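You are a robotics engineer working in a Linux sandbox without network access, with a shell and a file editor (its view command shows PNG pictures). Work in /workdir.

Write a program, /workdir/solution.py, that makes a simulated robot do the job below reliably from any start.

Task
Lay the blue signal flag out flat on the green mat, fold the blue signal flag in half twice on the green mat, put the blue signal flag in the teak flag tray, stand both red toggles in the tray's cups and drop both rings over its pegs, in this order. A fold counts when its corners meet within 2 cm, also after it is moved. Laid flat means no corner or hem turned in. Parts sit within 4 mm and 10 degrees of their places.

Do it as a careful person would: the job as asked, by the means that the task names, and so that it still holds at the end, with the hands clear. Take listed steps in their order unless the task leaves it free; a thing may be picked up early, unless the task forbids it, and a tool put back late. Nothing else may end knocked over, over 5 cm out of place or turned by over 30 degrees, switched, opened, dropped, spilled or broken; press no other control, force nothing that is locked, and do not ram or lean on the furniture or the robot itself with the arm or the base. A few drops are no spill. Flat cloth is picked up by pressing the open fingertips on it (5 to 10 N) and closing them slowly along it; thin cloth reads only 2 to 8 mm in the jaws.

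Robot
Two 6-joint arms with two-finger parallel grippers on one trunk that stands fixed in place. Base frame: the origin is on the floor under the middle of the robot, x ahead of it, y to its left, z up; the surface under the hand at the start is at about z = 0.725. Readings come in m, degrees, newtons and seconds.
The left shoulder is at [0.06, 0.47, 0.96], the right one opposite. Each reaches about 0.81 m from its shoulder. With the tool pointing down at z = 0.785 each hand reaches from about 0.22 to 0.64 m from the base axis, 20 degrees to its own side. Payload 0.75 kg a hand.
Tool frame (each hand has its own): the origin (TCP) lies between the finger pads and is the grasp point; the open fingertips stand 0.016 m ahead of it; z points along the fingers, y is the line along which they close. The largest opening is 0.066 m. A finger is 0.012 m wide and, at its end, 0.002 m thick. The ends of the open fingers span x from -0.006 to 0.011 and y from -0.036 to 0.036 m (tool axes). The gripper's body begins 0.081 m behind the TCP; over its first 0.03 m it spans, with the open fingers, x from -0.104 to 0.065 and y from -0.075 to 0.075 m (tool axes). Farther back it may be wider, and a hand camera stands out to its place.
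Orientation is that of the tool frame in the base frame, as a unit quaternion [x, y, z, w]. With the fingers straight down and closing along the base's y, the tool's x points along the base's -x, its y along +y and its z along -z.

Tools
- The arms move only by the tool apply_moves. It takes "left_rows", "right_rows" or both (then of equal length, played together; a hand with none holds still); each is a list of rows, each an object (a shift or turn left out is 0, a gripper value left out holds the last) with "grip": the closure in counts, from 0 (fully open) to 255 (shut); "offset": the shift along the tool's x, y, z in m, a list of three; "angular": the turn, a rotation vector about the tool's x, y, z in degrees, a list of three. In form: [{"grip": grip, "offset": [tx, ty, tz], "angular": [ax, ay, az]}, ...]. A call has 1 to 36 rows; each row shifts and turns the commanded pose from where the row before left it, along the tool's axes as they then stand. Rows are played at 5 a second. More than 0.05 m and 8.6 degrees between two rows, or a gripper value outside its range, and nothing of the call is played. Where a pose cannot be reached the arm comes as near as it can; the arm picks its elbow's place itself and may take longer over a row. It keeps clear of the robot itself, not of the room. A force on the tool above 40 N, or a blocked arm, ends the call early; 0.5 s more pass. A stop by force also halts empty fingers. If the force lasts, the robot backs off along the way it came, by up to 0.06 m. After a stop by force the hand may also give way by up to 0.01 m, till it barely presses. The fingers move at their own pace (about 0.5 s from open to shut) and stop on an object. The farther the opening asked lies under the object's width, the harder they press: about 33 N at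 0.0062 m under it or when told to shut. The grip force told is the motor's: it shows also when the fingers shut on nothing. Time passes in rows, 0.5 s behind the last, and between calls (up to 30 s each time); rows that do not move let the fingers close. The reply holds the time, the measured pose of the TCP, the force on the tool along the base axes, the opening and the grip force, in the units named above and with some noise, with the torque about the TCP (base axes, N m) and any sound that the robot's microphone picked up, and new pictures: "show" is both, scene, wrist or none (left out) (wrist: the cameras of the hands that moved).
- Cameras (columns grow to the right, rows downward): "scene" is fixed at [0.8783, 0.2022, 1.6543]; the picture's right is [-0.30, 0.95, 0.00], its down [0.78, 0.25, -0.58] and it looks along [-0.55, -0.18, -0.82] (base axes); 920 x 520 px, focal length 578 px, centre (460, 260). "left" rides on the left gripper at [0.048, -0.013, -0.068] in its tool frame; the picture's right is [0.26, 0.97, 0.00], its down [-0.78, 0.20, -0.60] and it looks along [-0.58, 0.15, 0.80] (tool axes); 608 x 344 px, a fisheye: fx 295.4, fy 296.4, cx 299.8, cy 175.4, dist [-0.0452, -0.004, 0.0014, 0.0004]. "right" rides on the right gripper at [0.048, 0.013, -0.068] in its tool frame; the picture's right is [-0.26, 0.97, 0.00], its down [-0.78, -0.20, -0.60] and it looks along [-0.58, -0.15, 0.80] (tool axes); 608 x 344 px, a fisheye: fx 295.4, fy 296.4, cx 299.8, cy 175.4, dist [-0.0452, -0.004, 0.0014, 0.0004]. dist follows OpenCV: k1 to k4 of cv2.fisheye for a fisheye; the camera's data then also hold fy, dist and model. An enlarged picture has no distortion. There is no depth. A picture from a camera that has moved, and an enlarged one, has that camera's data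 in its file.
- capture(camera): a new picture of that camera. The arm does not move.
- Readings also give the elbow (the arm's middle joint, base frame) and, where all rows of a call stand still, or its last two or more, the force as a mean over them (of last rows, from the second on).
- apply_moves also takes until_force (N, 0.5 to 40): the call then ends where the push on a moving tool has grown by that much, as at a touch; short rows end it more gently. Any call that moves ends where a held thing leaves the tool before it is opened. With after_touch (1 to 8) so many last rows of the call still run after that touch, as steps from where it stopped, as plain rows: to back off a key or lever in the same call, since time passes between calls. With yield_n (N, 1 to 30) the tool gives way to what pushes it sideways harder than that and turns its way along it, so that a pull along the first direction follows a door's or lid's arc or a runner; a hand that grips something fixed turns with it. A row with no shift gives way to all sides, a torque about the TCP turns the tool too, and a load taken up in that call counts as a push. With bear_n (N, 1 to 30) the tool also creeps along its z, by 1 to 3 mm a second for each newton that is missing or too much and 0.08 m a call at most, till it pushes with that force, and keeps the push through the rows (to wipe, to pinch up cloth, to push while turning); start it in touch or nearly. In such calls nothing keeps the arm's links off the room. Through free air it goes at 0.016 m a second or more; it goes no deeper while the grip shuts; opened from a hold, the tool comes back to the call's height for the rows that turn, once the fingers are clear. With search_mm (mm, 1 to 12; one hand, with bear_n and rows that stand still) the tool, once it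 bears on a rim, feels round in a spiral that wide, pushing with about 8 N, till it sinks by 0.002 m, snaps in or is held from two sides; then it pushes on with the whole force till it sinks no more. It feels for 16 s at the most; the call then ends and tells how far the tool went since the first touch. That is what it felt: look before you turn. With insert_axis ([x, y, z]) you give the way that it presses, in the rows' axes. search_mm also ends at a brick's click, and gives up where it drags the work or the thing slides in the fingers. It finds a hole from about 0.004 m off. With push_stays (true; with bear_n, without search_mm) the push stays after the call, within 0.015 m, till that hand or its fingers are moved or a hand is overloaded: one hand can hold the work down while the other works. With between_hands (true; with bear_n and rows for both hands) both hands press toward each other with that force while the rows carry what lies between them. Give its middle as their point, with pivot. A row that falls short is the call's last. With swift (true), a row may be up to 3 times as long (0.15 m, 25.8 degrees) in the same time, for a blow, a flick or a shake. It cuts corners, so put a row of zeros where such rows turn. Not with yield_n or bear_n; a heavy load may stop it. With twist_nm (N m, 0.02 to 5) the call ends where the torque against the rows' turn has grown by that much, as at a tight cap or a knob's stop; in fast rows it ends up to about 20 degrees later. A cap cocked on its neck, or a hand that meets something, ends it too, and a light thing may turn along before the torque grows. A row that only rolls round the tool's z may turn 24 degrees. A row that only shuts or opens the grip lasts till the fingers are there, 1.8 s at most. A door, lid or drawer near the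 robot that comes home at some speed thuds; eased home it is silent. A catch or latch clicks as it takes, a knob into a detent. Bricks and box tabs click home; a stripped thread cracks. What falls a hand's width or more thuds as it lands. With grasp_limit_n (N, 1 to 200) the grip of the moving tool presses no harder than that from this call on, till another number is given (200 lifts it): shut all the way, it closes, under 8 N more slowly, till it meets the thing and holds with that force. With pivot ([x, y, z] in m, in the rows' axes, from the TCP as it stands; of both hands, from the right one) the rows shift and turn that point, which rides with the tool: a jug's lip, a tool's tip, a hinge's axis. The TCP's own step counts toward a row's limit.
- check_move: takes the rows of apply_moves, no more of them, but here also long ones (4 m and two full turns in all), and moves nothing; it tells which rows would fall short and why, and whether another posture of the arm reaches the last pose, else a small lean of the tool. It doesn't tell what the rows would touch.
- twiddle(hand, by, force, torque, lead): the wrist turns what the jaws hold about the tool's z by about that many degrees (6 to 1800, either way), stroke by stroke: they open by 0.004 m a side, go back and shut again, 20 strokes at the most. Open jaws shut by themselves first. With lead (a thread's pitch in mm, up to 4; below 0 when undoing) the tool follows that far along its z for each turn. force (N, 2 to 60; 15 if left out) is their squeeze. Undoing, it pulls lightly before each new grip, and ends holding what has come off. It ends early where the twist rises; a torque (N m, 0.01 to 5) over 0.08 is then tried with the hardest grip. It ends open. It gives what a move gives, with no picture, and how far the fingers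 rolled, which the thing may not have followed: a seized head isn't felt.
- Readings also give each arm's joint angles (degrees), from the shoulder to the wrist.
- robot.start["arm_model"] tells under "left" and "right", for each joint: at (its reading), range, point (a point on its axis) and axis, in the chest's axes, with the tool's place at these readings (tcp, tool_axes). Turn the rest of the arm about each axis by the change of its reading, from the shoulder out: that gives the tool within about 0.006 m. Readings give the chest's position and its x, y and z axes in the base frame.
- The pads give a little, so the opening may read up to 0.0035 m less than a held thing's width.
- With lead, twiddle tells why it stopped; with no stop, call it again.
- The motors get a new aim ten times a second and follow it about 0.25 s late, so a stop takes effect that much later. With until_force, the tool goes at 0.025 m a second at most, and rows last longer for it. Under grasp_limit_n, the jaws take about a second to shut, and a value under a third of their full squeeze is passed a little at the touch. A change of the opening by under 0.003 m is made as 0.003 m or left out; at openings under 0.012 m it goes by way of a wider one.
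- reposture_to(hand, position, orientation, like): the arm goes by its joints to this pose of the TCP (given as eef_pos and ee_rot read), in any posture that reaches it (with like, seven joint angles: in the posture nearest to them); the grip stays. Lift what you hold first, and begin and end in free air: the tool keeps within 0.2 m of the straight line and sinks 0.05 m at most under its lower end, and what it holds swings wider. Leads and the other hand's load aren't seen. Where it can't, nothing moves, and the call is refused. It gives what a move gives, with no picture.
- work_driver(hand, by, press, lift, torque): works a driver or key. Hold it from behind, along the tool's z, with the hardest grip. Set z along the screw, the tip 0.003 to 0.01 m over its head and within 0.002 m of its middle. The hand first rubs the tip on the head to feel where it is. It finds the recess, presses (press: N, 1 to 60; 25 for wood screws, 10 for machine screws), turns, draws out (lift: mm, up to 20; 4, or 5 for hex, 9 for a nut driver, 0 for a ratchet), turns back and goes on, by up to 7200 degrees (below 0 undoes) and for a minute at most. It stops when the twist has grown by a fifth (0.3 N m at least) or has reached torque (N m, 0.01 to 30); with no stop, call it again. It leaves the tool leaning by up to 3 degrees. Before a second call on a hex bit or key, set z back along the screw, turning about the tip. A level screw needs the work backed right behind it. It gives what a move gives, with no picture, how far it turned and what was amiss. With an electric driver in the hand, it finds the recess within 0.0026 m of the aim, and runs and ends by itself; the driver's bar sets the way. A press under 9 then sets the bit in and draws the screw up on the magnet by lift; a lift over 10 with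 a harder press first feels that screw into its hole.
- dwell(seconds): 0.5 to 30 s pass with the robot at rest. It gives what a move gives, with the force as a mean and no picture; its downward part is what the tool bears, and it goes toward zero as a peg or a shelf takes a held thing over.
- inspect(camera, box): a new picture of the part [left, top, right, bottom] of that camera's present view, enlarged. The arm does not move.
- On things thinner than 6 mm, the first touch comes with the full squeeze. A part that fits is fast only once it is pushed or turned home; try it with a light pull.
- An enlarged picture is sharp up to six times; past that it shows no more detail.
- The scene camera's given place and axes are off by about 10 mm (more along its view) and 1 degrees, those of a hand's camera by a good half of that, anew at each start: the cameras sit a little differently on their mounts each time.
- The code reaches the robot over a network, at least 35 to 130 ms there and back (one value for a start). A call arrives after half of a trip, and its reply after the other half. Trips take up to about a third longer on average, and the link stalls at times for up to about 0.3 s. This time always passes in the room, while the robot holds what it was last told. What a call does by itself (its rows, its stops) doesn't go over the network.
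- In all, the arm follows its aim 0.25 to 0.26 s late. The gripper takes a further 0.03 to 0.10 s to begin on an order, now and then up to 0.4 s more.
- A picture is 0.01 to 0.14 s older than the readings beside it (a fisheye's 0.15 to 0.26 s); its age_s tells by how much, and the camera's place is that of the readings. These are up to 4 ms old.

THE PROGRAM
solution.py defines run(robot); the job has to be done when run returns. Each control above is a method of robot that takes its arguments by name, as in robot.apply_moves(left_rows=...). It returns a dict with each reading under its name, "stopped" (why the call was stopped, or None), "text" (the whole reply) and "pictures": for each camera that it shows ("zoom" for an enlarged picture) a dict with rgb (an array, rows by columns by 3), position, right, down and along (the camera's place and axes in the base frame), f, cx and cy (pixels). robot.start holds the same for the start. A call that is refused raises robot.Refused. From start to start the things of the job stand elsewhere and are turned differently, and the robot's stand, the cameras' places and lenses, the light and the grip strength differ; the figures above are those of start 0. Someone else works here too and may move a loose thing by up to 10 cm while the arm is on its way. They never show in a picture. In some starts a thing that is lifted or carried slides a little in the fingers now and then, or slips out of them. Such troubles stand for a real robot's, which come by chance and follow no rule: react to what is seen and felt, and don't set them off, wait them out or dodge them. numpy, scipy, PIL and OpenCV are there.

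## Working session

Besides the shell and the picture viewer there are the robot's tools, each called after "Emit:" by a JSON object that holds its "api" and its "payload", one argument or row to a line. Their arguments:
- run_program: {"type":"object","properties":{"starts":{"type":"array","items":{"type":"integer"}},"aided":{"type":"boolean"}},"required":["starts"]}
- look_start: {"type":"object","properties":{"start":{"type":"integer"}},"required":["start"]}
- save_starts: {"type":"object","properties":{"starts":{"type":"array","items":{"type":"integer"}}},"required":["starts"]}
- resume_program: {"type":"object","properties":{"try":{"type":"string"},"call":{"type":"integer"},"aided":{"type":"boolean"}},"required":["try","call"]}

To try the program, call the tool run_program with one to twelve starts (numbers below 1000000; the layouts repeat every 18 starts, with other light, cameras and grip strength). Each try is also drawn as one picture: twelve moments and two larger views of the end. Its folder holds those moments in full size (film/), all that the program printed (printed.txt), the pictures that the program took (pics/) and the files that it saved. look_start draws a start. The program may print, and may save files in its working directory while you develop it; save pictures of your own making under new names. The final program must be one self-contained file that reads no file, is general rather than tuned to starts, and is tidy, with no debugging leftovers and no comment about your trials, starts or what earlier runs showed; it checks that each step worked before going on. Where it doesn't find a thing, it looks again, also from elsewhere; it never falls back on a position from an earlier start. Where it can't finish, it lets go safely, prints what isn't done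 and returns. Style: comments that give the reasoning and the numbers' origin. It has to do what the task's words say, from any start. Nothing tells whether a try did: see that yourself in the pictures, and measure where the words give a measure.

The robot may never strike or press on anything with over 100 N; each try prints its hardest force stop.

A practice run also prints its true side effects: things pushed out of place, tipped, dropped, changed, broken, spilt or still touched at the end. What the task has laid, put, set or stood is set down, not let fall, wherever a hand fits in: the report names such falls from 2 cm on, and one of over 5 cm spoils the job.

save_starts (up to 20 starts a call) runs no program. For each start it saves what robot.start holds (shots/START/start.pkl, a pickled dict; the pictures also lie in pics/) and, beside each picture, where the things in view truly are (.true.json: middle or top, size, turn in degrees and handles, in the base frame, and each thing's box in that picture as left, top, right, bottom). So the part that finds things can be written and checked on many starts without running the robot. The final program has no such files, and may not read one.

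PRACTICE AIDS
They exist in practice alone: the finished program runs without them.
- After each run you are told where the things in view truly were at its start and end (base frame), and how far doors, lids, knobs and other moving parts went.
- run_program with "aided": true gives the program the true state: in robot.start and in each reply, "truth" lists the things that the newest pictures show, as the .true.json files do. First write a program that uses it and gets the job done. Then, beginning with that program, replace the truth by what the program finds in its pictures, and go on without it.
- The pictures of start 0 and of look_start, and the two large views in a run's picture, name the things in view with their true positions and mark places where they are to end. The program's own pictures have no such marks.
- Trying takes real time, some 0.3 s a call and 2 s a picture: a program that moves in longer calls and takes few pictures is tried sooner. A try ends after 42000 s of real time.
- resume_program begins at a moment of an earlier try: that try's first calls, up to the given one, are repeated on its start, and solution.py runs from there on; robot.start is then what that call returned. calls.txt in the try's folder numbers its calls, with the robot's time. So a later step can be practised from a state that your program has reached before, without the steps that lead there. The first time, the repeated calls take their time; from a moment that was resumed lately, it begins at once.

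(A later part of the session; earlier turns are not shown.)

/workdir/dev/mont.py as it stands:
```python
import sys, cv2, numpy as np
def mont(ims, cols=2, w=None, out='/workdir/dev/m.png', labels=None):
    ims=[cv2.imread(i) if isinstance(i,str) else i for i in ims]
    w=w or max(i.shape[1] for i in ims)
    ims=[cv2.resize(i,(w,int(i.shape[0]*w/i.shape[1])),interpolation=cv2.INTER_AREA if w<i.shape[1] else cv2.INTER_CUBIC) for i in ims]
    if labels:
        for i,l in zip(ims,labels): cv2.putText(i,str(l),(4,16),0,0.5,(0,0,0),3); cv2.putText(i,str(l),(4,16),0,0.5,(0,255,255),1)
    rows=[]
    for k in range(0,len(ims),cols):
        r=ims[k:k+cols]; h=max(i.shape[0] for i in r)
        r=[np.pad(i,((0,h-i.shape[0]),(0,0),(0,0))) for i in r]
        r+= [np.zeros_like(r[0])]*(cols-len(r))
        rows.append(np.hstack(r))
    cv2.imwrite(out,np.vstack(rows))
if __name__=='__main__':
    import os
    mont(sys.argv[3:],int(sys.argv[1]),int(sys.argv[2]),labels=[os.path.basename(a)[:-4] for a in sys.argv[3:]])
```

```bash
cd /workdir; for d in runs/044_*/ ; do echo $d; grep -hE "^P FOLD1|^Q (hang|FOLD2)" $d/log.txt | cut -c1-150; done 2>/dev/null | head -70; ls runs/037_start217 runs/037_start220
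```

```text
runs/044_start216/
P FOLD1   t56 L short/in/z [4, 6] [3, 12] R [2, 0] [0, 1] at [446, 191] [445, -188] 0.46 0.743
Q hang    t83 MAX 75 H 71 at [445,-36] [[0,5,30],[-28,3,29],[22,-39,66],[5,30,48]] top 0.942 w65.8 w1.8 
Q FOLD2   t92 MAX 83 H 83 at [432,22] [[-6,16,6],[-34,8,0],[40,-30,2],[0,5,12]] top 0.764 w65.8 w14.3 
runs/044_start217/
P FOLD1   t60 L short/in/z [10, 9] [2, 13] R [6, 0] [0, 0] at [453, 181] [444, -198] 0.47 0.74
Q hang    t89 MAX 66 H 65 at [425,-32] [[-4,8,26],[-8,4,34],[17,-37,52],[-4,25,48]] top 0.947 w66.1 w1.7 
Q FOLD2   t102 MAX 43 H 43 at [448,11] [[-7,15,7],[-9,8,3],[21,-17,1],[-5,-5,13]] top 0.758 w66.1 w15.4 
runs/044_start218/
P FOLD1   t58 L short/in/z [6, 5] [3, 11] R [4, -1] [0, 0] at [455, 211] [447, -167] 0.48 0.74
Q hang    t92 MAX 57 H 56 at [427,-10] [[4,12,21],[-17,-2,24],[8,-34,44],[6,22,36]] top 0.937 w1.8 w66.0 
Q FOLD2   t102 MAX 52 H 52 at [438,118] [[6,11,4],[-24,8,1],[18,-23,1],[1,3,12]] top 0.764 w15.0 w66.0 
runs/044_start219/
P FOLD1   t59 L short/in/z [3, 7] [4, 12] R [6, -5] [0, 0] at [457, 173] [450, -202] 0.48 0.742
Q hang    t102 MAX 76 H 75 at [456,-55] [[-6,7,38],[8,-11,51],[3,-36,49],[-5,39,58]] top 0.938 w66.0 w1.9 
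Q FOLD2   t115 MAX 24 H 19 at [451,4] [[-5,8,9],[8,-6,0],[6,-2,0],[-10,1,15]] top 0.757 w66.0 w14.6 
runs/044_start220/
P FOLD1   t65 L short/in/z [5, 6] [3, 14] R [1, 0] [0, 1] at [447, 173] [451, -205] 0.46 0.745
Q hang    t93 MAX 61 H 61 at [448,-49] [[-6,5,36],[5,3,41],[14,-31,48],[-12,24,45]] top 0.939 w66.0 w2.2 
Q FOLD2   t103 MAX 30 H 25 at [464,8] [[-3,4,7],[4,-1,4],[10,-7,0],[-13,3,16]] top 0.752 w66.0 w14.5 
runs/044_start221/
P FOLD1   t70 L short/in/z [1, 9] [3, 17] R [0, -1] [0, 1] at [450, 176] [446, -203] 0.47 0.742
Q hang    t99 MAX 94 H 92 at [440,-50] [[5,4,41],[-25,9,32],[17,-52,66],[2,39,50]] top 0.94 w65.9 w1.9 
Q FOLD2   t108 MAX 86 H 86 at [434,17] [[-8,14,4],[-36,13,1],[40,-28,3],[3,2,11]] top 0.758 w65.9 w14.7 
runs/044_start222/
P FOLD1   t57 L short/in/z [3, 9] [3, 17] R [2, -1] [0, 0] at [451, 179] [446, -200] 0.46 0.747
Q hang    t85 MAX 84 H 82 at [448,-51] [[-10,7,36],[4,7,60],[10,-47,73],[-4,34,55]] top 0.945 w65.7 w1.9 
Q FOLD2   t97 MAX 39 H 39 at [457,6] [[-4,18,2],[-2,-4,0],[11,-18,0],[-4,3,18]] top 0.756 w65.7 w15.2 
runs/044_start223/
P FOLD1   t58 L short/in/z [2, 8] [3, 13] R [7, -2] [0, 0] at [446, 207] [450, -171] 0.45 0.743
Q hang    t85 MAX 80 H 78 at [436,0] [[-24,2,25],[15,4,59],[28,-35,67],[-18,28,48]] top 0.948 w1.8 w66.0 
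Q FOLD2   t99 MAX 64 H 64 at [451,94] [[-20,21,2],[14,-7,5],[28,-22,1],[-20,8,15]] top 0.758 w15.4 w66.0 
runs/044_start224/
P FOLD1   t64 L short/in/z [13, 4] [3, 14] R [7, 2] [0, 1] at [452, 178] [451, -200] 0.47 0.742
Q hang    t94 MAX 54 H 54 at [446,-32] [[4,8,36],[0,1,41],[5,-31,50],[-8,21,45]] top 0.943 w65.5 w2.5 
Q FOLD2   t102 MAX 33 H 30 at [463,1] [[4,8,4],[3,0,1],[8,-15,0],[-14,6,15]] top 0.754 w65.5 w14.5 
runs/044_start228/
P FOLD1   t66 L short/in/z [6, 7] [3, 12] R [8, 0] [0, 0] at [445, 267] [447, -113] 0.45 0.739
Q hang    t94 MAX 55 H 52 at [447,54] [[-6,2,33],[4,-1,45],[15,-22,60],[-13,22,43]] top 0.938 w2.2 w65.6 
Q FOLD2   t108 MAX 50 H 50 at [475,143] [[-5,16,4],[-1,2,0],[19,-28,1],[-12,9,13]] top 0.755 w14.8 w65.6 
runs/044_start230/
P FOLD1   t62 L short/in/z [2, 5] [3, 12] R [2, -1] [0, 0] at [453, 130] [447, -248] 0.46 0.743
Q hang    t90 MAX 129 H 101 at [422,-90] [[-28,20,0],[-34,-41,0],[62,-14,80],[1,36,45]] top 0.946 w65.6 w1.8 
Q FOLD2   t99 MAX 130 H 130 at [440,-15] [[-44,25,2],[-26,-20,0],[73,-32,4],[-3,27,9]] top 0.769 w65.6 w15.5 
runs/044_start232/
P FOLD1   t66 L short/in/z [3, 8] [3, 11] R [1, -1] [0, 0] at [447, 261] [447, -118] 0.45 0.741
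Q hang    t93 MAX 100 H 97 at [444,38] [[-11,12,31],[2,9,45],[15,-58,73],[-6,37,51]] top 0.95 w1.8 w66.0 
Q FOLD2   t103 MAX 84 H 83 at [438,167] [[-19,22,4],[-19,11,0],[40,-36,17],[-1,2,10]] top 0.751 w14.5 w66.0 
runs/037_start217:
calls.txt
film
film.png
log.txt
pics
printed.txt
s01_trayr.jpg
s02_trayr.jpg
s03_sidesl.jpg
s04_sidesr.jpg
s05_sidesl.jpg
s06_sidesr.jpg
s07_rollr.jpg
s08_overr.jpg
s09_shutr.jpg
s10_halfs.jpg
s11_FOLD2zr.jpg
s12_SQ1l.jpg
s13_SQ2l.jpg
s14_SQzr.jpg
solution.py
views.pkl

runs/037_start220:
calls.txt
film
film.png
log.txt
pics
printed.txt
s01_trayr.jpg
s02_trayr.jpg
s03_sidesl.jpg
s04_sidesr.jpg
s05_sidesl.jpg
s06_sidesr.jpg
s07_rollr.jpg
s08_overr.jpg
s09_shutr.jpg
s10_halfs.jpg
s11_FOLD2zr.jpg
s12_SQ1l.jpg
s13_SQ2l.jpg
s14_SQzr.jpg
solution.py
views.pkl
```

```bash
cd /workdir; python3 dev/mont.py 3 600 runs/037_start217/s11_FOLD2zr.jpg runs/037_start220/s11_FOLD2zr.jpg runs/037_start228/s*FOLD2zr.jpg runs/037_start232/s*FOLD2zr.jpg runs/037_start219/s*FOLD2zr.jpg runs/037_start230/s*FOLD2zr.jpg
```

```text
(no output)
```

View /workdir/dev/m.png

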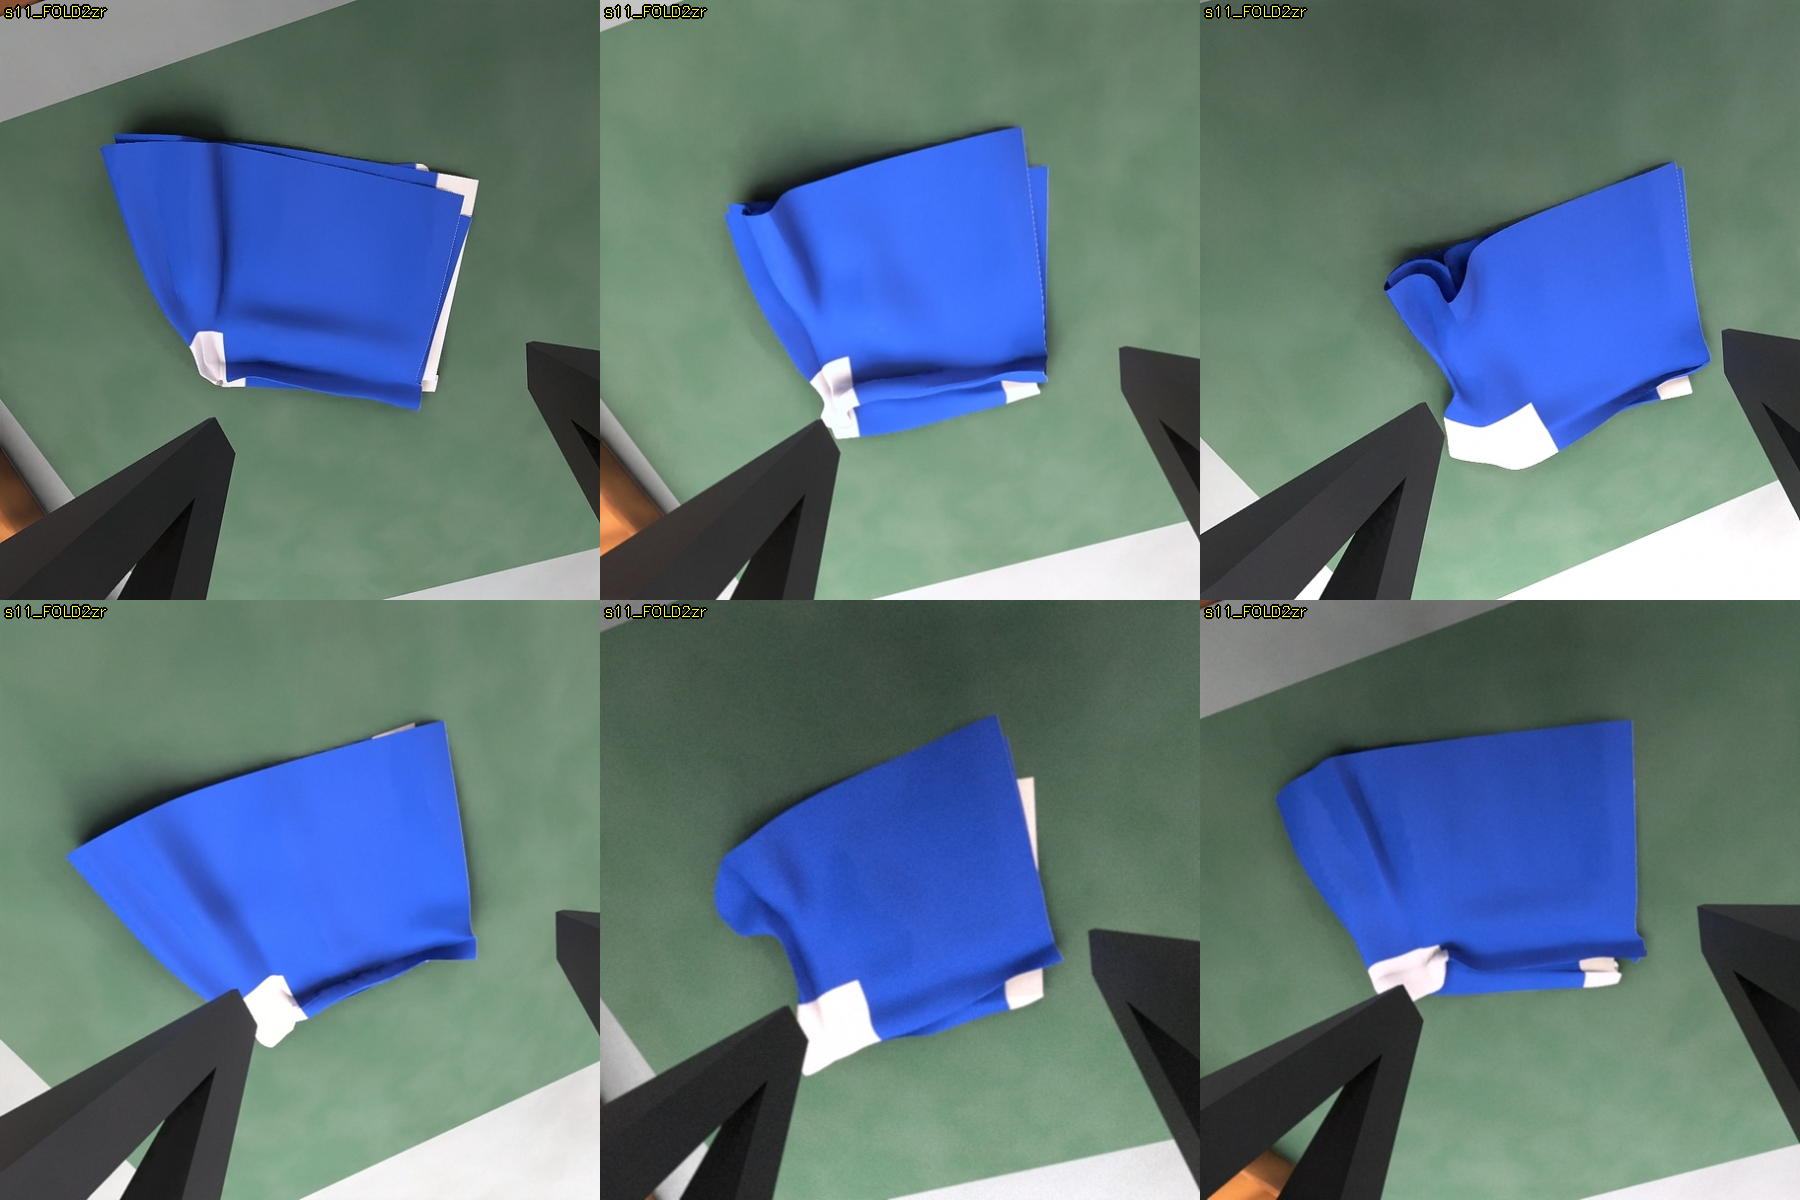

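```bash
cd /workdir; for n in $(seq 20 40); do d=$(ls -d runs/0${n}_* 2>/dev/null | head -1); [ -z "$d" ] && continue; c=$(ls -d runs/0${n}_* | wc -l); echo "$n ($c): $(grep -h '^mode' $d/log.txt 2>/dev/null | head -1 | cut -c1-170)"; done; ls -lt dev/y*.py dev/z*.py | awk '{print $6,$7,$8,$9,$5}'
```

```text
20 (12): mode (25, 8, 0.5, 10, 6, 'A', 0) (28, 8, 1.2, 10, 8, 'A')
21 (12): mode (30, 35, 0, 15, 12) (28, 35, 0, 22, 12, 1.2, 20)
22 (1): 
23 (1): 
24 (1): 
25 (1): 
26 (1): 
27 (12): mode {'short': 0.018, 'height': 0.015, 'dip': 0.0003, 'fast': False, 'pull': 0.002, 'lead': 0.011, 'carry': 0.055, 'tilt2': 20}
29 (12): mode {'short': 0.018, 'height': 0.015, 'dip': 0.0003, 'fast': False, 'pull': 0.002, 'lead': 0.011, 'carry': 0.055, 'tilt2': 20, 'span': 0.044, 'end': 0.01, 'inset': 0.008
30 (12): mode open1=0.032 f1=8.0 bias=0.003 run=0.118 span=0.06 first=-0.003 inset=0.012 end=0.008 wide=0.034 tilt=30 h2=0.012 brush=0 carry=0.055
31 (12): mode kind=free push=0.032 inset=0.01 force=6.0 tilt=37 lean=0 deep=0.014 back=0.0 h2=0.01 short=0.018
32 (12): mode inset=0.04 top=0.09 slant=0.03 psi=0 lam=48 along=0.045 force=6.0 ff=0.0 lean2=30 h2=0.012 short=0.014
33 (12): mode mode=0 bias=0.008 o2=0 f2=9.0 run2=0.09 o3=0.064 y3=0 carry=0.06 final=0.3
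34 (12): mode mode=45 o2=0.04 depth=0.022 lean=8 f2=9.0 run2=0.08 pull=0.0 o3=0.064 y3=0 carry=0.06 final=0.3
35 (12): mode o2=0.044 depth=0.022 lean=25 lean2=25 f2=9.0 run2=0.07 swift=True
36 (12): mode o2=0.044 back=0.085 f2=9.0 run2=0.08 turn=180 ybias=0 carry=0.06
37 (12): mode o2=0.065 back=0.075 pre=None f2=10.0 run2=0.08 turn=180 ybias=0 carry=0.07 ov=0.05
38 (12): mode o2=0.065 back=0.058 f2=10.0 ybias=0 delta=-5
39 (12): mode back=0.045 swing=now kink=0
40 (12): 
Dec 29 14:29 dev/z2.py 5939
Dec 29 13:48 dev/z1.py 3576
Dec 29 13:48 dev/zcommon.py 3824
Dec 29 13:11 dev/y10.py 9011
Dec 29 12:44 dev/y9.py 6289
Dec 29 12:25 dev/y8.py 5111
Dec 29 11:34 dev/y7.py 9939
Dec 29 11:05 dev/y6.py 8490
Dec 29 11:05 dev/ycommon.py 2729
Dec 29 10:11 dev/y5.py 7616
Dec 29 10:09 dev/y4_old.py 8545
Dec 29 09:23 dev/y4.py 8545
Dec 29 08:06 dev/y3.py 10677
Dec 29 07:25 dev/y2.py 10533
Dec 29 06:29 dev/y1.py 811
```

```bash
cd /workdir; cat dev/y5.py | cut -c1-260 | head -90
```

```text
def rel(rig, tag, arm, ids):
    C = true_corners(rig)
    log('   R', tag, f"t{rig.reply['t']:.0f} w{arm.width*1000:.1f}", mm(tips_of(arm.pose) - UP * TABLE), *[f"{i}:{mm(C[i] - tips_of(arm.pose))}" for i in ids], rig.reply['stopped'] or '')

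def within_reach(arm, pose, values):
    for v in values:
        if arm.stretch(pose(v)) < REACH - 0.004: break
    return v

def scoop(rig, arm, T, way, force, opening=0.064):
    """pin finger (on the side `way`) stays; T is the pose with open jaws"""
    stroke(rig, {arm: T}, force, {arm: [[opening]]}, 0.002, 0.03)
    dbg('arm', rig, 'down', arm, mm(tips_of(arm.pose) - tips_of(T)))
    start = tips_of(arm.pose)
    E = tips_at(start + way * (opening - 0.004) / 2, T[:3, :3])
    rig.move({arm: E}, 0.016, push={arm: force * (TUNE['ff'] * way - UP)}, jaws={arm: 0}, rest=2, show='wrist')
    dbg('arm', rig, 'scooped', arm, mm(tips_of(arm.pose) - tips_of(E)))

def grip2(rig):
    left, right = rig.arms
    rig.look(rig.scene); C = true_corners(rig)
    c = Corner((C[1] + C[2]) / 2, -AHEAD, LEFT); inset = TUNE['inset']
    def lpose(s, h, lean, d=0.0, t=0): return tips_at(c.spot(s, inset + d, h), tilted(attitude(-90, lean), -AHEAD, t))
    lean = within_reach(left, lambda l: lpose(0.02, 0.11, l, 0.015), range(20, 42, 2))
    low = within_reach(left, lambda l: lpose(0.09, 0, l), range(20, 50, 2)); lean = max(lean, low); log('   lean', low, lean)
    T = dipped(lpose(0.145 - 0.024, 0, lean), -AHEAD, 0.0007, 0.064)
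    rig.travel({right: lookout(right, c.spot(0.06, 0.03, 0.03), 0.3, 90, 35)}, 0.06, jaws={right: JAW})
    rig.travel({left: shifted(T, UP * 0.06)}, 0.05, jaws={left: 0.064})
    log('   gap', mm(hand_gap(left.pose, right.pose)), mm(platform_gap(T)))
    scoop(rig, left, T, AHEAD, TUNE['force']); pairs(rig, 'scooped'); dbg('wrist', rig, 'scooped', right)
    rig.run({left: [left.joints]}, push={left: -UP})
    top = TUNE['top']
    t = within_reach(left, lambda t: lpose(TUNE['slant'], top, lean, 0.015, t), range(0, 40, 2)); log('   lean t', t)
    rig.move({left: [lpose(0.085, 0.035, lean, 0, t / 3), lpose(0.06, 0.07, lean, 0.007, t * 2 / 3), lpose(TUNE['slant'], top, lean, 0.015, t)]}, 0.08, rest=3, show='wrist')
    rel(rig, 'hang', left, (1, 2)); dbg('wrist', rig, 'hang', right)
    C = true_corners(rig); foot = (C[1] + C[2]) / 2
    up = unit(tips_of(left.pose) - LEFT * (inset - 0.005) - foot)
    R = attitude(-90 + TUNE['psi'], -TUNE['lam'])
    G = tips_at(foot + up * TUNE['along'] + LEFT * 0.018, R)
    B = shifted(G, -LEFT * 0.045 + UP * 0.012)
    log('   gap', mm(hand_gap(left.pose, G)), 'low', mm(apply(G, BODY_POINTS)[:, 2].min() - TABLE))
    rig.travel({right: shifted(B, -LEFT * 0.05 + UP * 0.03)}, 0.06)
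    rig.move({right: B}, 0.1, rest=2); dbg('wrist', rig, 'before', right)
    rig.move({right: G}, 0.05, rest=1, show='wrist'); intool(rig, 'in', right, (1, 2)); dbg('wrist', rig, 'in', right)
    rig.hold([right], 5, jaws={right: 0}); rig.hold([right], 1, show='wrist'); intool(rig, f'shut w{right.width*1000:.1f}', right, (1, 2)); dbg('wrist', rig, 'shut', right)
    g = tips_of(right.pose); r = np.linalg.norm((tips_of(left.pose) - g) * [1, 0, 1])
    L = tips_at([g[0] - r * 0.8, tips_of(left.pose)[1], g[2] + r * 0.5], left.pose[:3, :3])
    rig.move({left: L}, 0.06); rig.hold([left], 2, jaws={left: 0.04})
    rig.move({left: shifted(L, -L[:3, 2] * 0.06 + LEFT * 0.05 + UP * 0.02)}, 0.12, show='wrist'); intool(rig, 'alone', right, (1, 2)); pairs(rig, 'alone')
    if right.width < 0.0005: raise Trouble('no grip')

def fold2(rig, mat, place):
    left, right = rig.arms
    half, radius = FLAG[1] / 2 - 0.012, 0.160
    meet = max(mat.place[1] - 0.02, 0.0)
    start = tips_of(right.pose); lean = TUNE['lean2']
    def hand(x, y, height, tilt):
        return tips_at([x, y, TABLE + height], tilted(attitude(0, lean), LEFT, tilt))
    def find():
        C = true_corners(rig); return Corner((C[0] + C[3]) / 2, -AHEAD, -LEFT), np.clip(((C[1] + C[2]) / 2 - tips_of(right.pose))[0], 0.015, 0.06)
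    end, off = find(); x = end.point[0] - TUNE['along']
    rig.travel({left: resting_place(left)}, 0.1, jaws={left: JAW})
    drawn = meet - 0.255
    first = between(right.pose, hand(x, start[1], 0.14, -25), 0.6)
    rig.move({right: [first, hand(x, (start[1] + drawn) / 2, radius + 0.015, -10), hand(x + 0.005, drawn, radius + 0.015, -5)]}, 0.1, show='wrist')
    dbg('state', rig, '2drag', [right]); intool(rig, 'drag', right, (1, 2)); end, off = find(); dbg('wrist', rig, 'drag', right)
    tilt = within_reach(right, lambda t: hand(end.point[0] - off + 0.005, end.point[1], 0.012, t), range(20, -30, -2))
    log('   tilt', tilt)
    def arc(degrees):
        angle = np.radians(degrees); reach = radius * (1 - 0.1 * np.sin(2 * angle))
        return hand(end.point[0] - off, end.point[1] - half + reach * np.sin(angle), reach * np.cos(angle) + 0.012, tilt * min(1, degrees / 50))
    rig.travel({left: lookout(left, end.spot(0.01, 0.02), 0.31, -90, 48)}, jaws={left: JAW})
    for stations in ((0, 25), (50, 72)):
        reply = rig.move({right: [arc(d) for d in stations]}, 0.1, rest=1, show="wrist")
        rel(rig, 'arc', right, (1, 2)); end, off = find()
    def see(tag):
        v = View(rig.robot.capture(camera='left')['pictures']['left'], left, left.joints) if 'lv' not in DEV else DEV['lv']; DEV['lv'] = v
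        box = [end.spot(s, d, h) for s in (-.03, .12) for d in (-.03, .07) for h in (0, 0.04)]
        dbg('keep', rig, tag, rig.close_up(left, v, box)); dbg('state', rig, tag, [right])
    see('2at72'); dbg('wrist', rig, 'at72', right)
    for h in (0.025, TUNE['h2']):
        goal = {right: hand(end.point[0] - off, end.point[1] - TUNE['short'], h, tilt)}
        reply = rig.move(goal, 0.05, rest=1, show='wrist'); rel(rig, 'low', right, (1, 2)); end, off = find()
    goal = {right: hand(end.point[0] - off, end.point[1] - TUNE['short'], h, tilt)}
    rig.settle(goal, 0.0015, 2); log('   gap', mm(hand_gap(left.pose, right.pose)), mm(platform_gap(right.pose))); rig.hold([right], 1, show='wrist'); see('2laid')
    T = shifted(goal[right], LEFT * 0.006)
    rig.move({right: T}, 0.04, jaws={right: 0.014}, rest=1, show='wrist'); see('2open')
    T = tips_at(tips_of(T) + LEFT * 0.03, tilted(attitude(0, lean), LEFT, tilt - 14))
    rig.move({right: [T, shifted(T, UP * 0.05 - LEFT * 0.01), shifted(T, UP * 0.07 - LEFT * 0.08)]}, 0.06, show='wrist'); see('FOLD2')
    rig.travel({left: resting_place(left)})
```

```bash
cd /workdir; for d in runs/032_*/ ; do echo $d; grep -hE "^P FOLD1|shut|alone|^S 2laid|^S 2open|^S FOLD2|TROUBLE" $d/log.txt | cut -c1-170; done 2>/dev/null | head -100
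```

```text
runs/032_start216/
P FOLD1   t64 L short/in/z [5, 4] [3, 12] R [-2, 1] [0, 0] at [415, 184] [399, -194] 0.48 0.742
   T shut w2.1 1:[-35, -19, 32] 2:[-50, 7, 1]
   T alone 1:[-38, -9, 31] 2:[-48, 12, -4]
P alone   t102 L short/in/z [5, 5] [3, 12] R [-21, -33] [6, 22] at [405, 173] [385, -160] 0.38 0.805
S 2laid    t124 r[380,-27,12]w2.1 C [[434,-16,2],[426,-48,22],[420,-7,31],[426,-15,6]] d03 9 d12 42 MAX 42 open 0.23 top 0.761 
S 2open    t125 r[380,-22,11]w14.0 C [[434,-16,2],[426,-40,30],[418,5,19],[426,-14,6]] d03 9 d12 47 MAX 47 open 0.23 top 0.761 
S FOLD2    t129 r[379,-72,77]w14.0 C [[432,10,2],[423,-12,31],[416,32,16],[424,11,4]] d03 8 d12 47 MAX 47 open 0.23 top 0.76 
runs/032_start217/
P FOLD1   t59 L short/in/z [-6, 9] [2, 15] R [0, -1] [0, 0] at [424, 179] [428, -200] 0.43 0.744
   T shut w1.7 1:[-52, 2, 9] 2:[-49, 3, 7]
   T alone 1:[-63, 38, -4] 2:[-49, -1, 1]
P alone   t92 L short/in/z [-6, 8] [3, 15] R [42, 3] [0, 7] at [409, 171] [460, -200] 0.38 0.796
S 2laid    t114 r[375,-27,9]w1.7 C [[437,-9,1],[484,-65,4],[385,7,2],[440,-20,12]] d03 16 d12 122 MAX 122 open 0.25 top 0.758 
S 2open    t115 r[375,-19,11]w14.3 C [[437,-9,2],[484,-65,4],[389,8,1],[440,-20,11]] d03 15 d12 120 MAX 120 open 0.26 top 0.757 
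S FOLD2    t119 r[375,-70,75]w14.3 C [[437,15,2],[484,-42,4],[390,32,4],[441,3,11]] d03 16 d12 120 MAX 120 open 0.26 top 0.757 
runs/032_start218/
P FOLD1   t61 L short/in/z [0, 7] [3, 14] R [-2, 2] [0, 0] at [410, 210] [402, -169] 0.47 0.742
   T shut w1.8 1:[-21, -29, 42] 2:[-45, -5, -1]
   T alone 1:[-13, -21, 24] 2:[-40, -12, -8]
P alone   t101 L short/in/z [1, 5] [3, 12] R [-25, -34] [18, 19] at [393, 191] [388, -123] 0.39 0.8
S 2laid    t122 r[382,17,13]w1.8 C [[410,36,3],[396,-101,11],[406,7,44],[410,27,11]] d03 12 d12 113 MAX 138 open 0.25 top 0.773 
S 2open    t123 r[382,22,12]w13.8 C [[410,36,3],[395,-102,11],[405,30,43],[409,29,10]] d03 10 d12 136 MAX 139 open 0.25 top 0.772 
S FOLD2    t127 r[382,-28,77]w13.8 C [[410,58,3],[400,-81,11],[403,54,42],[410,49,12]] d03 13 d12 139 MAX 140 open 0.26 top 0.772 
runs/032_start219/
P FOLD1   t53 L short/in/z [3, 5] [3, 11] R [-1, 1] [0, 0] at [411, 177] [404, -202] 0.48 0.744
   T shut w1.5 1:[-41, -12, 14] 2:[-44, 0, -3]
   T alone 1:[-37, 14, 7] 2:[-36, 10, -14]
P alone   t86 L short/in/z [5, 5] [3, 11] R [4, -15] [12, 27] at [397, 156] [401, -181] 0.38 0.814
S 2laid    t107 r[383,-44,12]w1.5 C [[421,-27,1],[417,-28,25],[402,-20,36],[414,-27,3]] d03 7 d12 20 MAX 40 open 0.23 top 0.762 
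S 2open    t108 r[383,-39,10]w13.6 C [[421,-27,2],[415,-18,15],[400,-4,22],[414,-28,2]] d03 7 d12 22 MAX 37 open 0.23 top 0.761 
S FOLD2    t111 r[381,-90,75]w13.6 C [[418,-1,2],[410,9,12],[392,25,6],[412,-2,2]] d03 6 d12 25 MAX 37 open 0.23 top 0.76 
runs/032_start220/
P FOLD1   t60 L short/in/z [8, 4] [3, 11] R [0, 1] [0, 1] at [417, 172] [408, -207] 0.49 0.742
   T shut w1.8 1:[-51, -5, 6] 2:[-37, 11, -9]
   T alone 1:[-64, 25, -10] 2:[-37, 12, -8]
P alone   t100 L short/in/z [8, 5] [3, 11] R [18, 15] [1, 19] at [398, 165] [444, -210] 0.44 0.792
S 2laid    t122 r[345,-9,12]w1.8 C [[406,10,2],[461,-96,3],[374,8,35],[403,-1,9]] d03 13 d12 139 MAX 139 open 0.28 top 0.772 
S 2open    t123 r[344,-5,10]w13.8 C [[406,10,2],[461,-96,3],[369,23,25],[404,-2,9]] d03 14 d12 152 MAX 152 open 0.29 top 0.771 
S FOLD2    t127 r[343,-53,79]w13.8 C [[406,27,2],[459,-78,3],[368,47,12],[403,17,8]] d03 12 d12 155 MAX 155 open 0.29 top 0.771 
runs/032_start221/
P FOLD1   t58 L short/in/z [-230, 85] [0, 12] R [-83, -45] [4, 0] at [318, 148] [287, -221] 0.67 0.753
   T shut w0.0 1:[-24, -33, 30] 2:[-77, 23, -23]
   T alone 1:[-23, -34, 30] 2:[-77, 23, -23]
P alone   t102 L short/in/z [-230, 85] [0, 12] R [-83, -45] [4, 0] at [318, 148] [287, -221] 0.67 0.753
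TROUBLE no grip
runs/032_start222/
P FOLD1   t58 L short/in/z [4, 6] [3, 13] R [0, 3] [0, 0] at [407, 170] [407, -210] 0.46 0.744
   T shut w1.9 1:[-24, -18, 7] 2:[-39, 5, -10]
   T alone 1:[-24, -19, 6] 2:[-33, 11, -14]
P alone   t96 L short/in/z [3, 6] [3, 14] R [-30, -21] [24, 31] at [388, 155] [389, -174] 0.37 0.802
S 2laid    t117 r[353,-57,10]w1.5 C [[378,-41,1],[376,-74,22],[370,-36,29],[372,-41,2]] d03 6 d12 39 MAX 39 open 0.2 top 0.773 
S 2open    t118 r[354,-52,13]w14.1 C [[378,-41,2],[380,-56,32],[369,-24,18],[373,-41,3]] d03 5 d12 37 MAX 37 open 0.2 top 0.777 
S FOLD2    t122 r[353,-100,77]w14.1 C [[375,-18,1],[366,-21,31],[366,4,5],[369,-19,2]] d03 6 d12 36 MAX 36 open 0.21 top 0.766 
runs/032_start223/
P FOLD1   t72 L short/in/z [0, 8] [3, 14] R [-2, 2] [0, 0] at [406, 208] [408, -171] 0.46 0.743
   T shut w1.6 1:[-21, -26, 32] 2:[-39, -7, -10]
   T alone 1:[-24, -32, 24] 2:[-33, 9, -17]
P alone   t106 L short/in/z [-2, 7] [3, 15] R [-49, -25] [14, 35] at [385, 181] [366, -132] 0.34 0.816
S 2laid    t128 r[356,-12,11]w1.6 C [[385,10,1],[387,-15,21],[376,7,33],[385,8,3]] d03 3 d12 27 MAX 33 open 0.21 top 0.758 
S 2open    t129 r[357,-9,10]w13.6 C [[385,10,1],[389,-13,21],[369,14,36],[384,8,3]] d03 3 d12 37 MAX 39 open 0.21 top 0.761 
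S FOLD2    t133 r[357,-54,76]w13.6 C [[384,36,2],[385,18,25],[375,45,8],[383,35,3]] d03 2 d12 33 MAX 33 open 0.21 top 0.759 
runs/032_start224/
P FOLD1   t66 L short/in/z [10, 1] [3, 12] R [-5, 5] [0, 0] at [408, 172] [401, -206] 0.45 0.742
   T shut w1.5 1:[-40, -29, 35] 2:[-61, 3, -4]
   T alone 1:[-78, 15, -6] 2:[-57, 15, -15]
P alone   t100 L short/in/z [10, 2] [3, 13] R [3, 7] [0, 22] at [397, 158] [421, -215] 0.4 0.796
S 2laid    t123 r[347,-26,13]w1.5 C [[415,-15,1],[445,-56,6],[370,16,11],[403,-9,5]] d03 14 d12 104 MAX 104 open 0.26 top 0.764 
S 2open    t124 r[345,-19,11]w13.5 C [[415,-14,1],[445,-56,6],[371,19,2],[402,-9,7]] d03 15 d12 105 MAX 105 open 0.27 top 0.764 
S FOLD2    t128 r[349,-71,77]w13.5 C [[419,1,1],[447,-42,6],[379,37,4],[407,6,8]] d03 15 d12 104 MAX 104 open 0.26 top 0.765 
runs/032_start228/
P FOLD1   t78 L short/in/z [3, 10] [3, 18] R [4, 0] [0, 0] at [403, 259] [398, -120] 0.43 0.745
   T shut w1.6 1:[-40, 3, 21] 2:[-41, 18, 19]
   T alone 1:[-45, 15, 3] 2:[-44, 26, 11]
P alone   t114 L short/in/z [1, 11] [3, 17] R [-11, 7] [8, 3] at [390, 255] [382, -109] 0.36 0.809
S 2laid    t136 r[377,50,11]w1.6 C [[436,46,1],[417,42,42],[392,77,9],[430,44,11]] d03 12 d12 54 MAX 54 open 0.2 top 0.767 
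S 2open    t138 r[375,54,12]w13.6 C [[436,45,2],[421,45,38],[393,77,9],[431,43,10]] d03 10 d12 51 MAX 54 open 0.21 top 0.763 
S FOLD2    t141 r[376,3,74]w13.6 C [[440,70,1],[425,74,34],[395,102,7],[435,69,9]] d03 9 d12 49 MAX 56 open 0.21 top 0.759 
runs/032_start230/
P FOLD1   t60 L short/in/z [0, 6] [3, 15] R [1, 2] [0, 1] at [431, 126] [428, -254] 0.44 0.746
   T shut w2.1 1:[-22, -20, 7] 2:[-37, -5, -17]
   T alone 1:[-22, -20, 8] 2:[-32, -6, -16]
P alone   t107 L short/in/z [1, 5] [3, 13] R [-20, -20] [19, 28] at [416, 97] [430, -234] 0.38 0.813
S 2laid    t131 r[382,-56,11]w2.1 C [[407,-41,1],[406,-71,21],[407,-43,35],[404,-43,3]] d03 4 d12 31 MAX 36 open 0.21 top 0.763 
S 2open    t132 r[381,-53,9]w14.1 C [[407,-41,2],[407,-70,21],[406,-31,29],[404,-43,6]] d03 5 d12 40 MAX 40 open 0.22 top 0.759 
S FOLD2    t136 r[382,-103,77]w14.1 C [[408,-27,1],[410,-38,27],[402,-5,13],[405,-28,3]] d03 4 d12 37 MAX 37 open 0.23 top 0.752 
runs/032_start232/
P FOLD1   t58 L short/in/z [-3, 6] [3, 13] R [1, 0] [0, 1] at [403, 262] [397, -117] 0.45 0.742
   T shut w1.9 1:[-34, -17, 14] 2:[-39, -8, 7]
   T alone 1:[-34, -21, 9] 2:[-38, 3, 0]
P alone   t96 L short/in/z [-2, 6] [3, 13] R [-25, 1] [13, 16] at [391, 236] [361, -95] 0.34 0.809
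S 2laid    t117 r[347,45,11]w1.9 C [[380,57,2],[371,29,27],[377,41,25],[377,58,2]] d03 3 d12 14 MAX 39 open 0.2 top 0.775 
S 2open    t118 r[347,50,11]w13.9 C [[379,57,1],[370,33,33],[377,54,33],[377,58,3]] d03 3 d12 22 MAX 41 open 0.2 top 0.777 
S FOLD2    t122 r[349,1,76]w13.9 C [[381,80,1],[369,82,24],[367,95,24],[379,81,1]] d03 2 d12 13 MAX 31 open 0.21 top 0.762 
```

```bash
cd /workdir; for d in runs/031_*/ ; do echo $d; grep -hE "^mode|^P FOLD1|^S 2laid|^S FOLD2|TROUBLE" $d/log.txt | cut -c1-170; done 2>/dev/null | head -70
```

```text
runs/031_start216/
mode kind=free push=0.032 inset=0.01 force=6.0 tilt=37 lean=0 deep=0.014 back=0.0 h2=0.01 short=0.018
P FOLD1   t58 L short/in/z [-2, 8] [2, 11] R [1, -2] [0, 0] at [367, 194] [367, -185] 0.47 0.743
S 2laid    t132 r[309,18,64]w1.4 C [[330,47,2],[340,6,60],[333,11,63],[330,41,13]] d03 13 d12 9 MAX 72 open 0.24 top 0.796 
S FOLD2    t138 r[305,-28,81]w8.4 C [[330,47,2],[354,22,13],[345,34,12],[328,43,9]] d03 8 d12 15 MAX 36 open 0.26 top 0.75 
runs/031_start217/
mode kind=pin push=0.032 inset=0.01 force=6.0 tilt=30 lean=0 deep=0.014 back=0.0 h2=0.01 short=0.018
P FOLD1   t59 L short/in/z [-1, 12] [2, 11] R [-3, 3] [0, 0] at [366, 175] [355, -205] 0.44 0.743
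S 2laid    t109 r[354,-34,10]w2.0 C [[364,-13,0],[352,-36,4],[374,-29,46],[358,-14,4]] d03 7 d12 48 MAX 50 open 0.23 top 0.771 
S FOLD2    t114 r[353,-70,79]w8.1 C [[364,6,1],[355,-17,9],[364,32,16],[358,5,6]] d03 8 d12 50 MAX 50 open 0.24 top 0.751 
runs/031_start218/
mode kind=two push=0.032 inset=0.01 force=6.0 tilt=37 lean=0 deep=0.014 back=0.012 h2=0.01 short=0.018
P FOLD1   t79 L short/in/z [3, 10] [3, 15] R [-1, 0] [0, 1] at [374, 205] [365, -173] 0.48 0.741
TROUBLE no end
runs/031_start219/
mode kind=free push=0.044 inset=0.01 force=6.0 tilt=30 lean=0 deep=0.014 back=0.012 h2=0.01 short=0.018
P FOLD1   t65 L short/in/z [-1, 7] [2, 12] R [-2, -1] [0, 1] at [367, 177] [366, -202] 0.47 0.743
S 2laid    t105 r[334,-41,8]w1.5 C [[385,-19,2],[438,-135,12],[351,-47,11],[384,-22,9]] d03 8 d12 124 MAX 128 open 0.28 top 0.768 
S FOLD2    t109 r[336,-75,78]w7.4 C [[386,-3,2],[440,-119,11],[347,-27,17],[386,-8,12]] d03 11 d12 131 MAX 131 open 0.28 top 0.766 
runs/031_start220/
mode kind=pin push=0.044 inset=0.01 force=6.0 tilt=37 lean=0 deep=0.014 back=0.0 h2=0.01 short=0.018
P FOLD1   t64 L short/in/z [0, 7] [2, 15] R [-1, 2] [0, 0] at [350, 168] [356, -211] 0.41 0.743
S 2laid    t112 r[329,-50,13]w2.0 C [[340,-32,2],[336,-48,18],[348,-34,48],[338,-37,14]] d03 13 d12 35 MAX 47 open 0.22 top 0.773 
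S FOLD2    t117 r[328,-87,76]w7.7 C [[340,-14,1],[332,-22,15],[343,14,7],[337,-15,2]] d03 3 d12 38 MAX 38 open 0.23 top 0.754 
runs/031_start221/
mode kind=two push=0.044 inset=0.01 force=6.0 tilt=30 lean=0 deep=0.014 back=0.0 h2=0.01 short=0.018
P FOLD1   t63 L short/in/z [-2, 4] [3, 15] R [-6, 2] [0, 0] at [356, 173] [356, -206] 0.43 0.744
S 2laid    t114 r[331,-27,21]w2.1 C [[349,-6,2],[347,-39,20],[347,-35,30],[349,-9,15]] d03 13 d12 11 MAX 40 open 0.21 top 0.766 
S FOLD2    t119 r[326,-68,74]w7.8 C [[345,10,1],[351,-21,17],[350,-10,28],[345,10,7]] d03 6 d12 16 MAX 35 open 0.22 top 0.754 
runs/031_start222/
mode kind=free push=0.032 inset=0.018 force=6.0 tilt=37 lean=0 deep=0.014 back=0.012 h2=0.01 short=0.018
P FOLD1   t56 L short/in/z [-1, 6] [3, 16] R [-9, 2] [0, 0] at [368, 172] [361, -207] 0.46 0.743
TROUBLE no end
runs/031_start223/
mode kind=pin push=0.032 inset=0.018 force=6.0 tilt=30 lean=0 deep=0.014 back=0.012 h2=0.01 short=0.018
P FOLD1   t77 L short/in/z [0, 6] [3, 13] R [6, 0] [0, 1] at [358, 208] [364, -171] 0.43 0.744
S 2laid    t123 r[359,-17,10]w2.0 C [[366,5,2],[358,-19,6],[375,-11,44],[364,4,5]] d03 4 d12 42 MAX 46 open 0.23 top 0.769 
S FOLD2    t128 r[358,-51,79]w8.4 C [[365,22,2],[358,-5,13],[375,29,28],[363,21,5]] d03 4 d12 41 MAX 41 open 0.24 top 0.753 
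runs/031_start224/
mode kind=two push=0.032 inset=0.018 force=6.0 tilt=37 lean=0 deep=0.014 back=0.0 h2=0.01 short=0.018
P FOLD1   t62 L short/in/z [6, 7] [3, 16] R [2, 0] [0, 1] at [369, 179] [361, -200] 0.45 0.742
S 2laid    t113 r[332,-17,32]w2.2 C [[348,7,3],[349,-26,19],[342,-21,24],[340,-2,20]] d03 21 d12 10 MAX 37 open 0.22 top 0.78 
S FOLD2    t118 r[327,-59,78]w8.5 C [[347,12,3],[347,-27,3],[340,-26,10],[337,7,12]] d03 14 d12 10 MAX 39 open 0.22 top 0.773 
runs/031_start228/
mode kind=free push=0.044 inset=0.018 force=6.0 tilt=30 lean=0 deep=0.014 back=0.0 h2=0.01 short=0.018
P FOLD1   t62 L short/in/z [-6, 6] [3, 13] R [-6, -1] [0, 1] at [360, 265] [354, -114] 0.42 0.745
TROUBLE no end
runs/031_start230/
mode kind=pin push=0.044 inset=0.018 force=6.0 tilt=37 lean=0 deep=0.014 back=0.012 h2=0.01 short=0.018
P FOLD1   t60 L short/in/z [5, 5] [3, 11] R [-3, 2] [0, 0] at [372, 126] [364, -253] 0.46 0.744
S 2laid    t106 r[352,-10,35]w2.1 C [[362,15,3],[349,-15,29],[374,1,56],[356,10,13]] d03 13 d12 40 MAX 56 open 0.24 top 0.782 
S FOLD2    t111 r[346,-58,70]w6.4 C [[358,29,2],[348,-7,5],[363,13,28],[351,27,5]] d03 8 d12 34 MAX 37 open 0.25 top 0.753 
runs/031_start232/
mode kind=two push=0.044 inset=0.018 force=6.0 tilt=30 lean=0 deep=0.014 back=0.012 h2=0.01 short=0.018
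P FOLD1   t61 L short/in/z [0, 4] [3, 12] R [-2, 0] [0, 0] at [369, 263] [360, -115] 0.46 0.743
S 2laid    t112 r[325,50,181]w2.1 C [[361,127,4],[342,36,167],[340,38,171],[361,123,12]] d03 9 d12 5 MAX 190 open 0.21 top 0.911 
S FOLD2    t121 r[334,31,71]w7.2 C [[360,171,3],[337,-3,15],[366,55,7],[360,166,15]] d03 13 d12 65 MAX 176 open 0.21 top 0.774 
```

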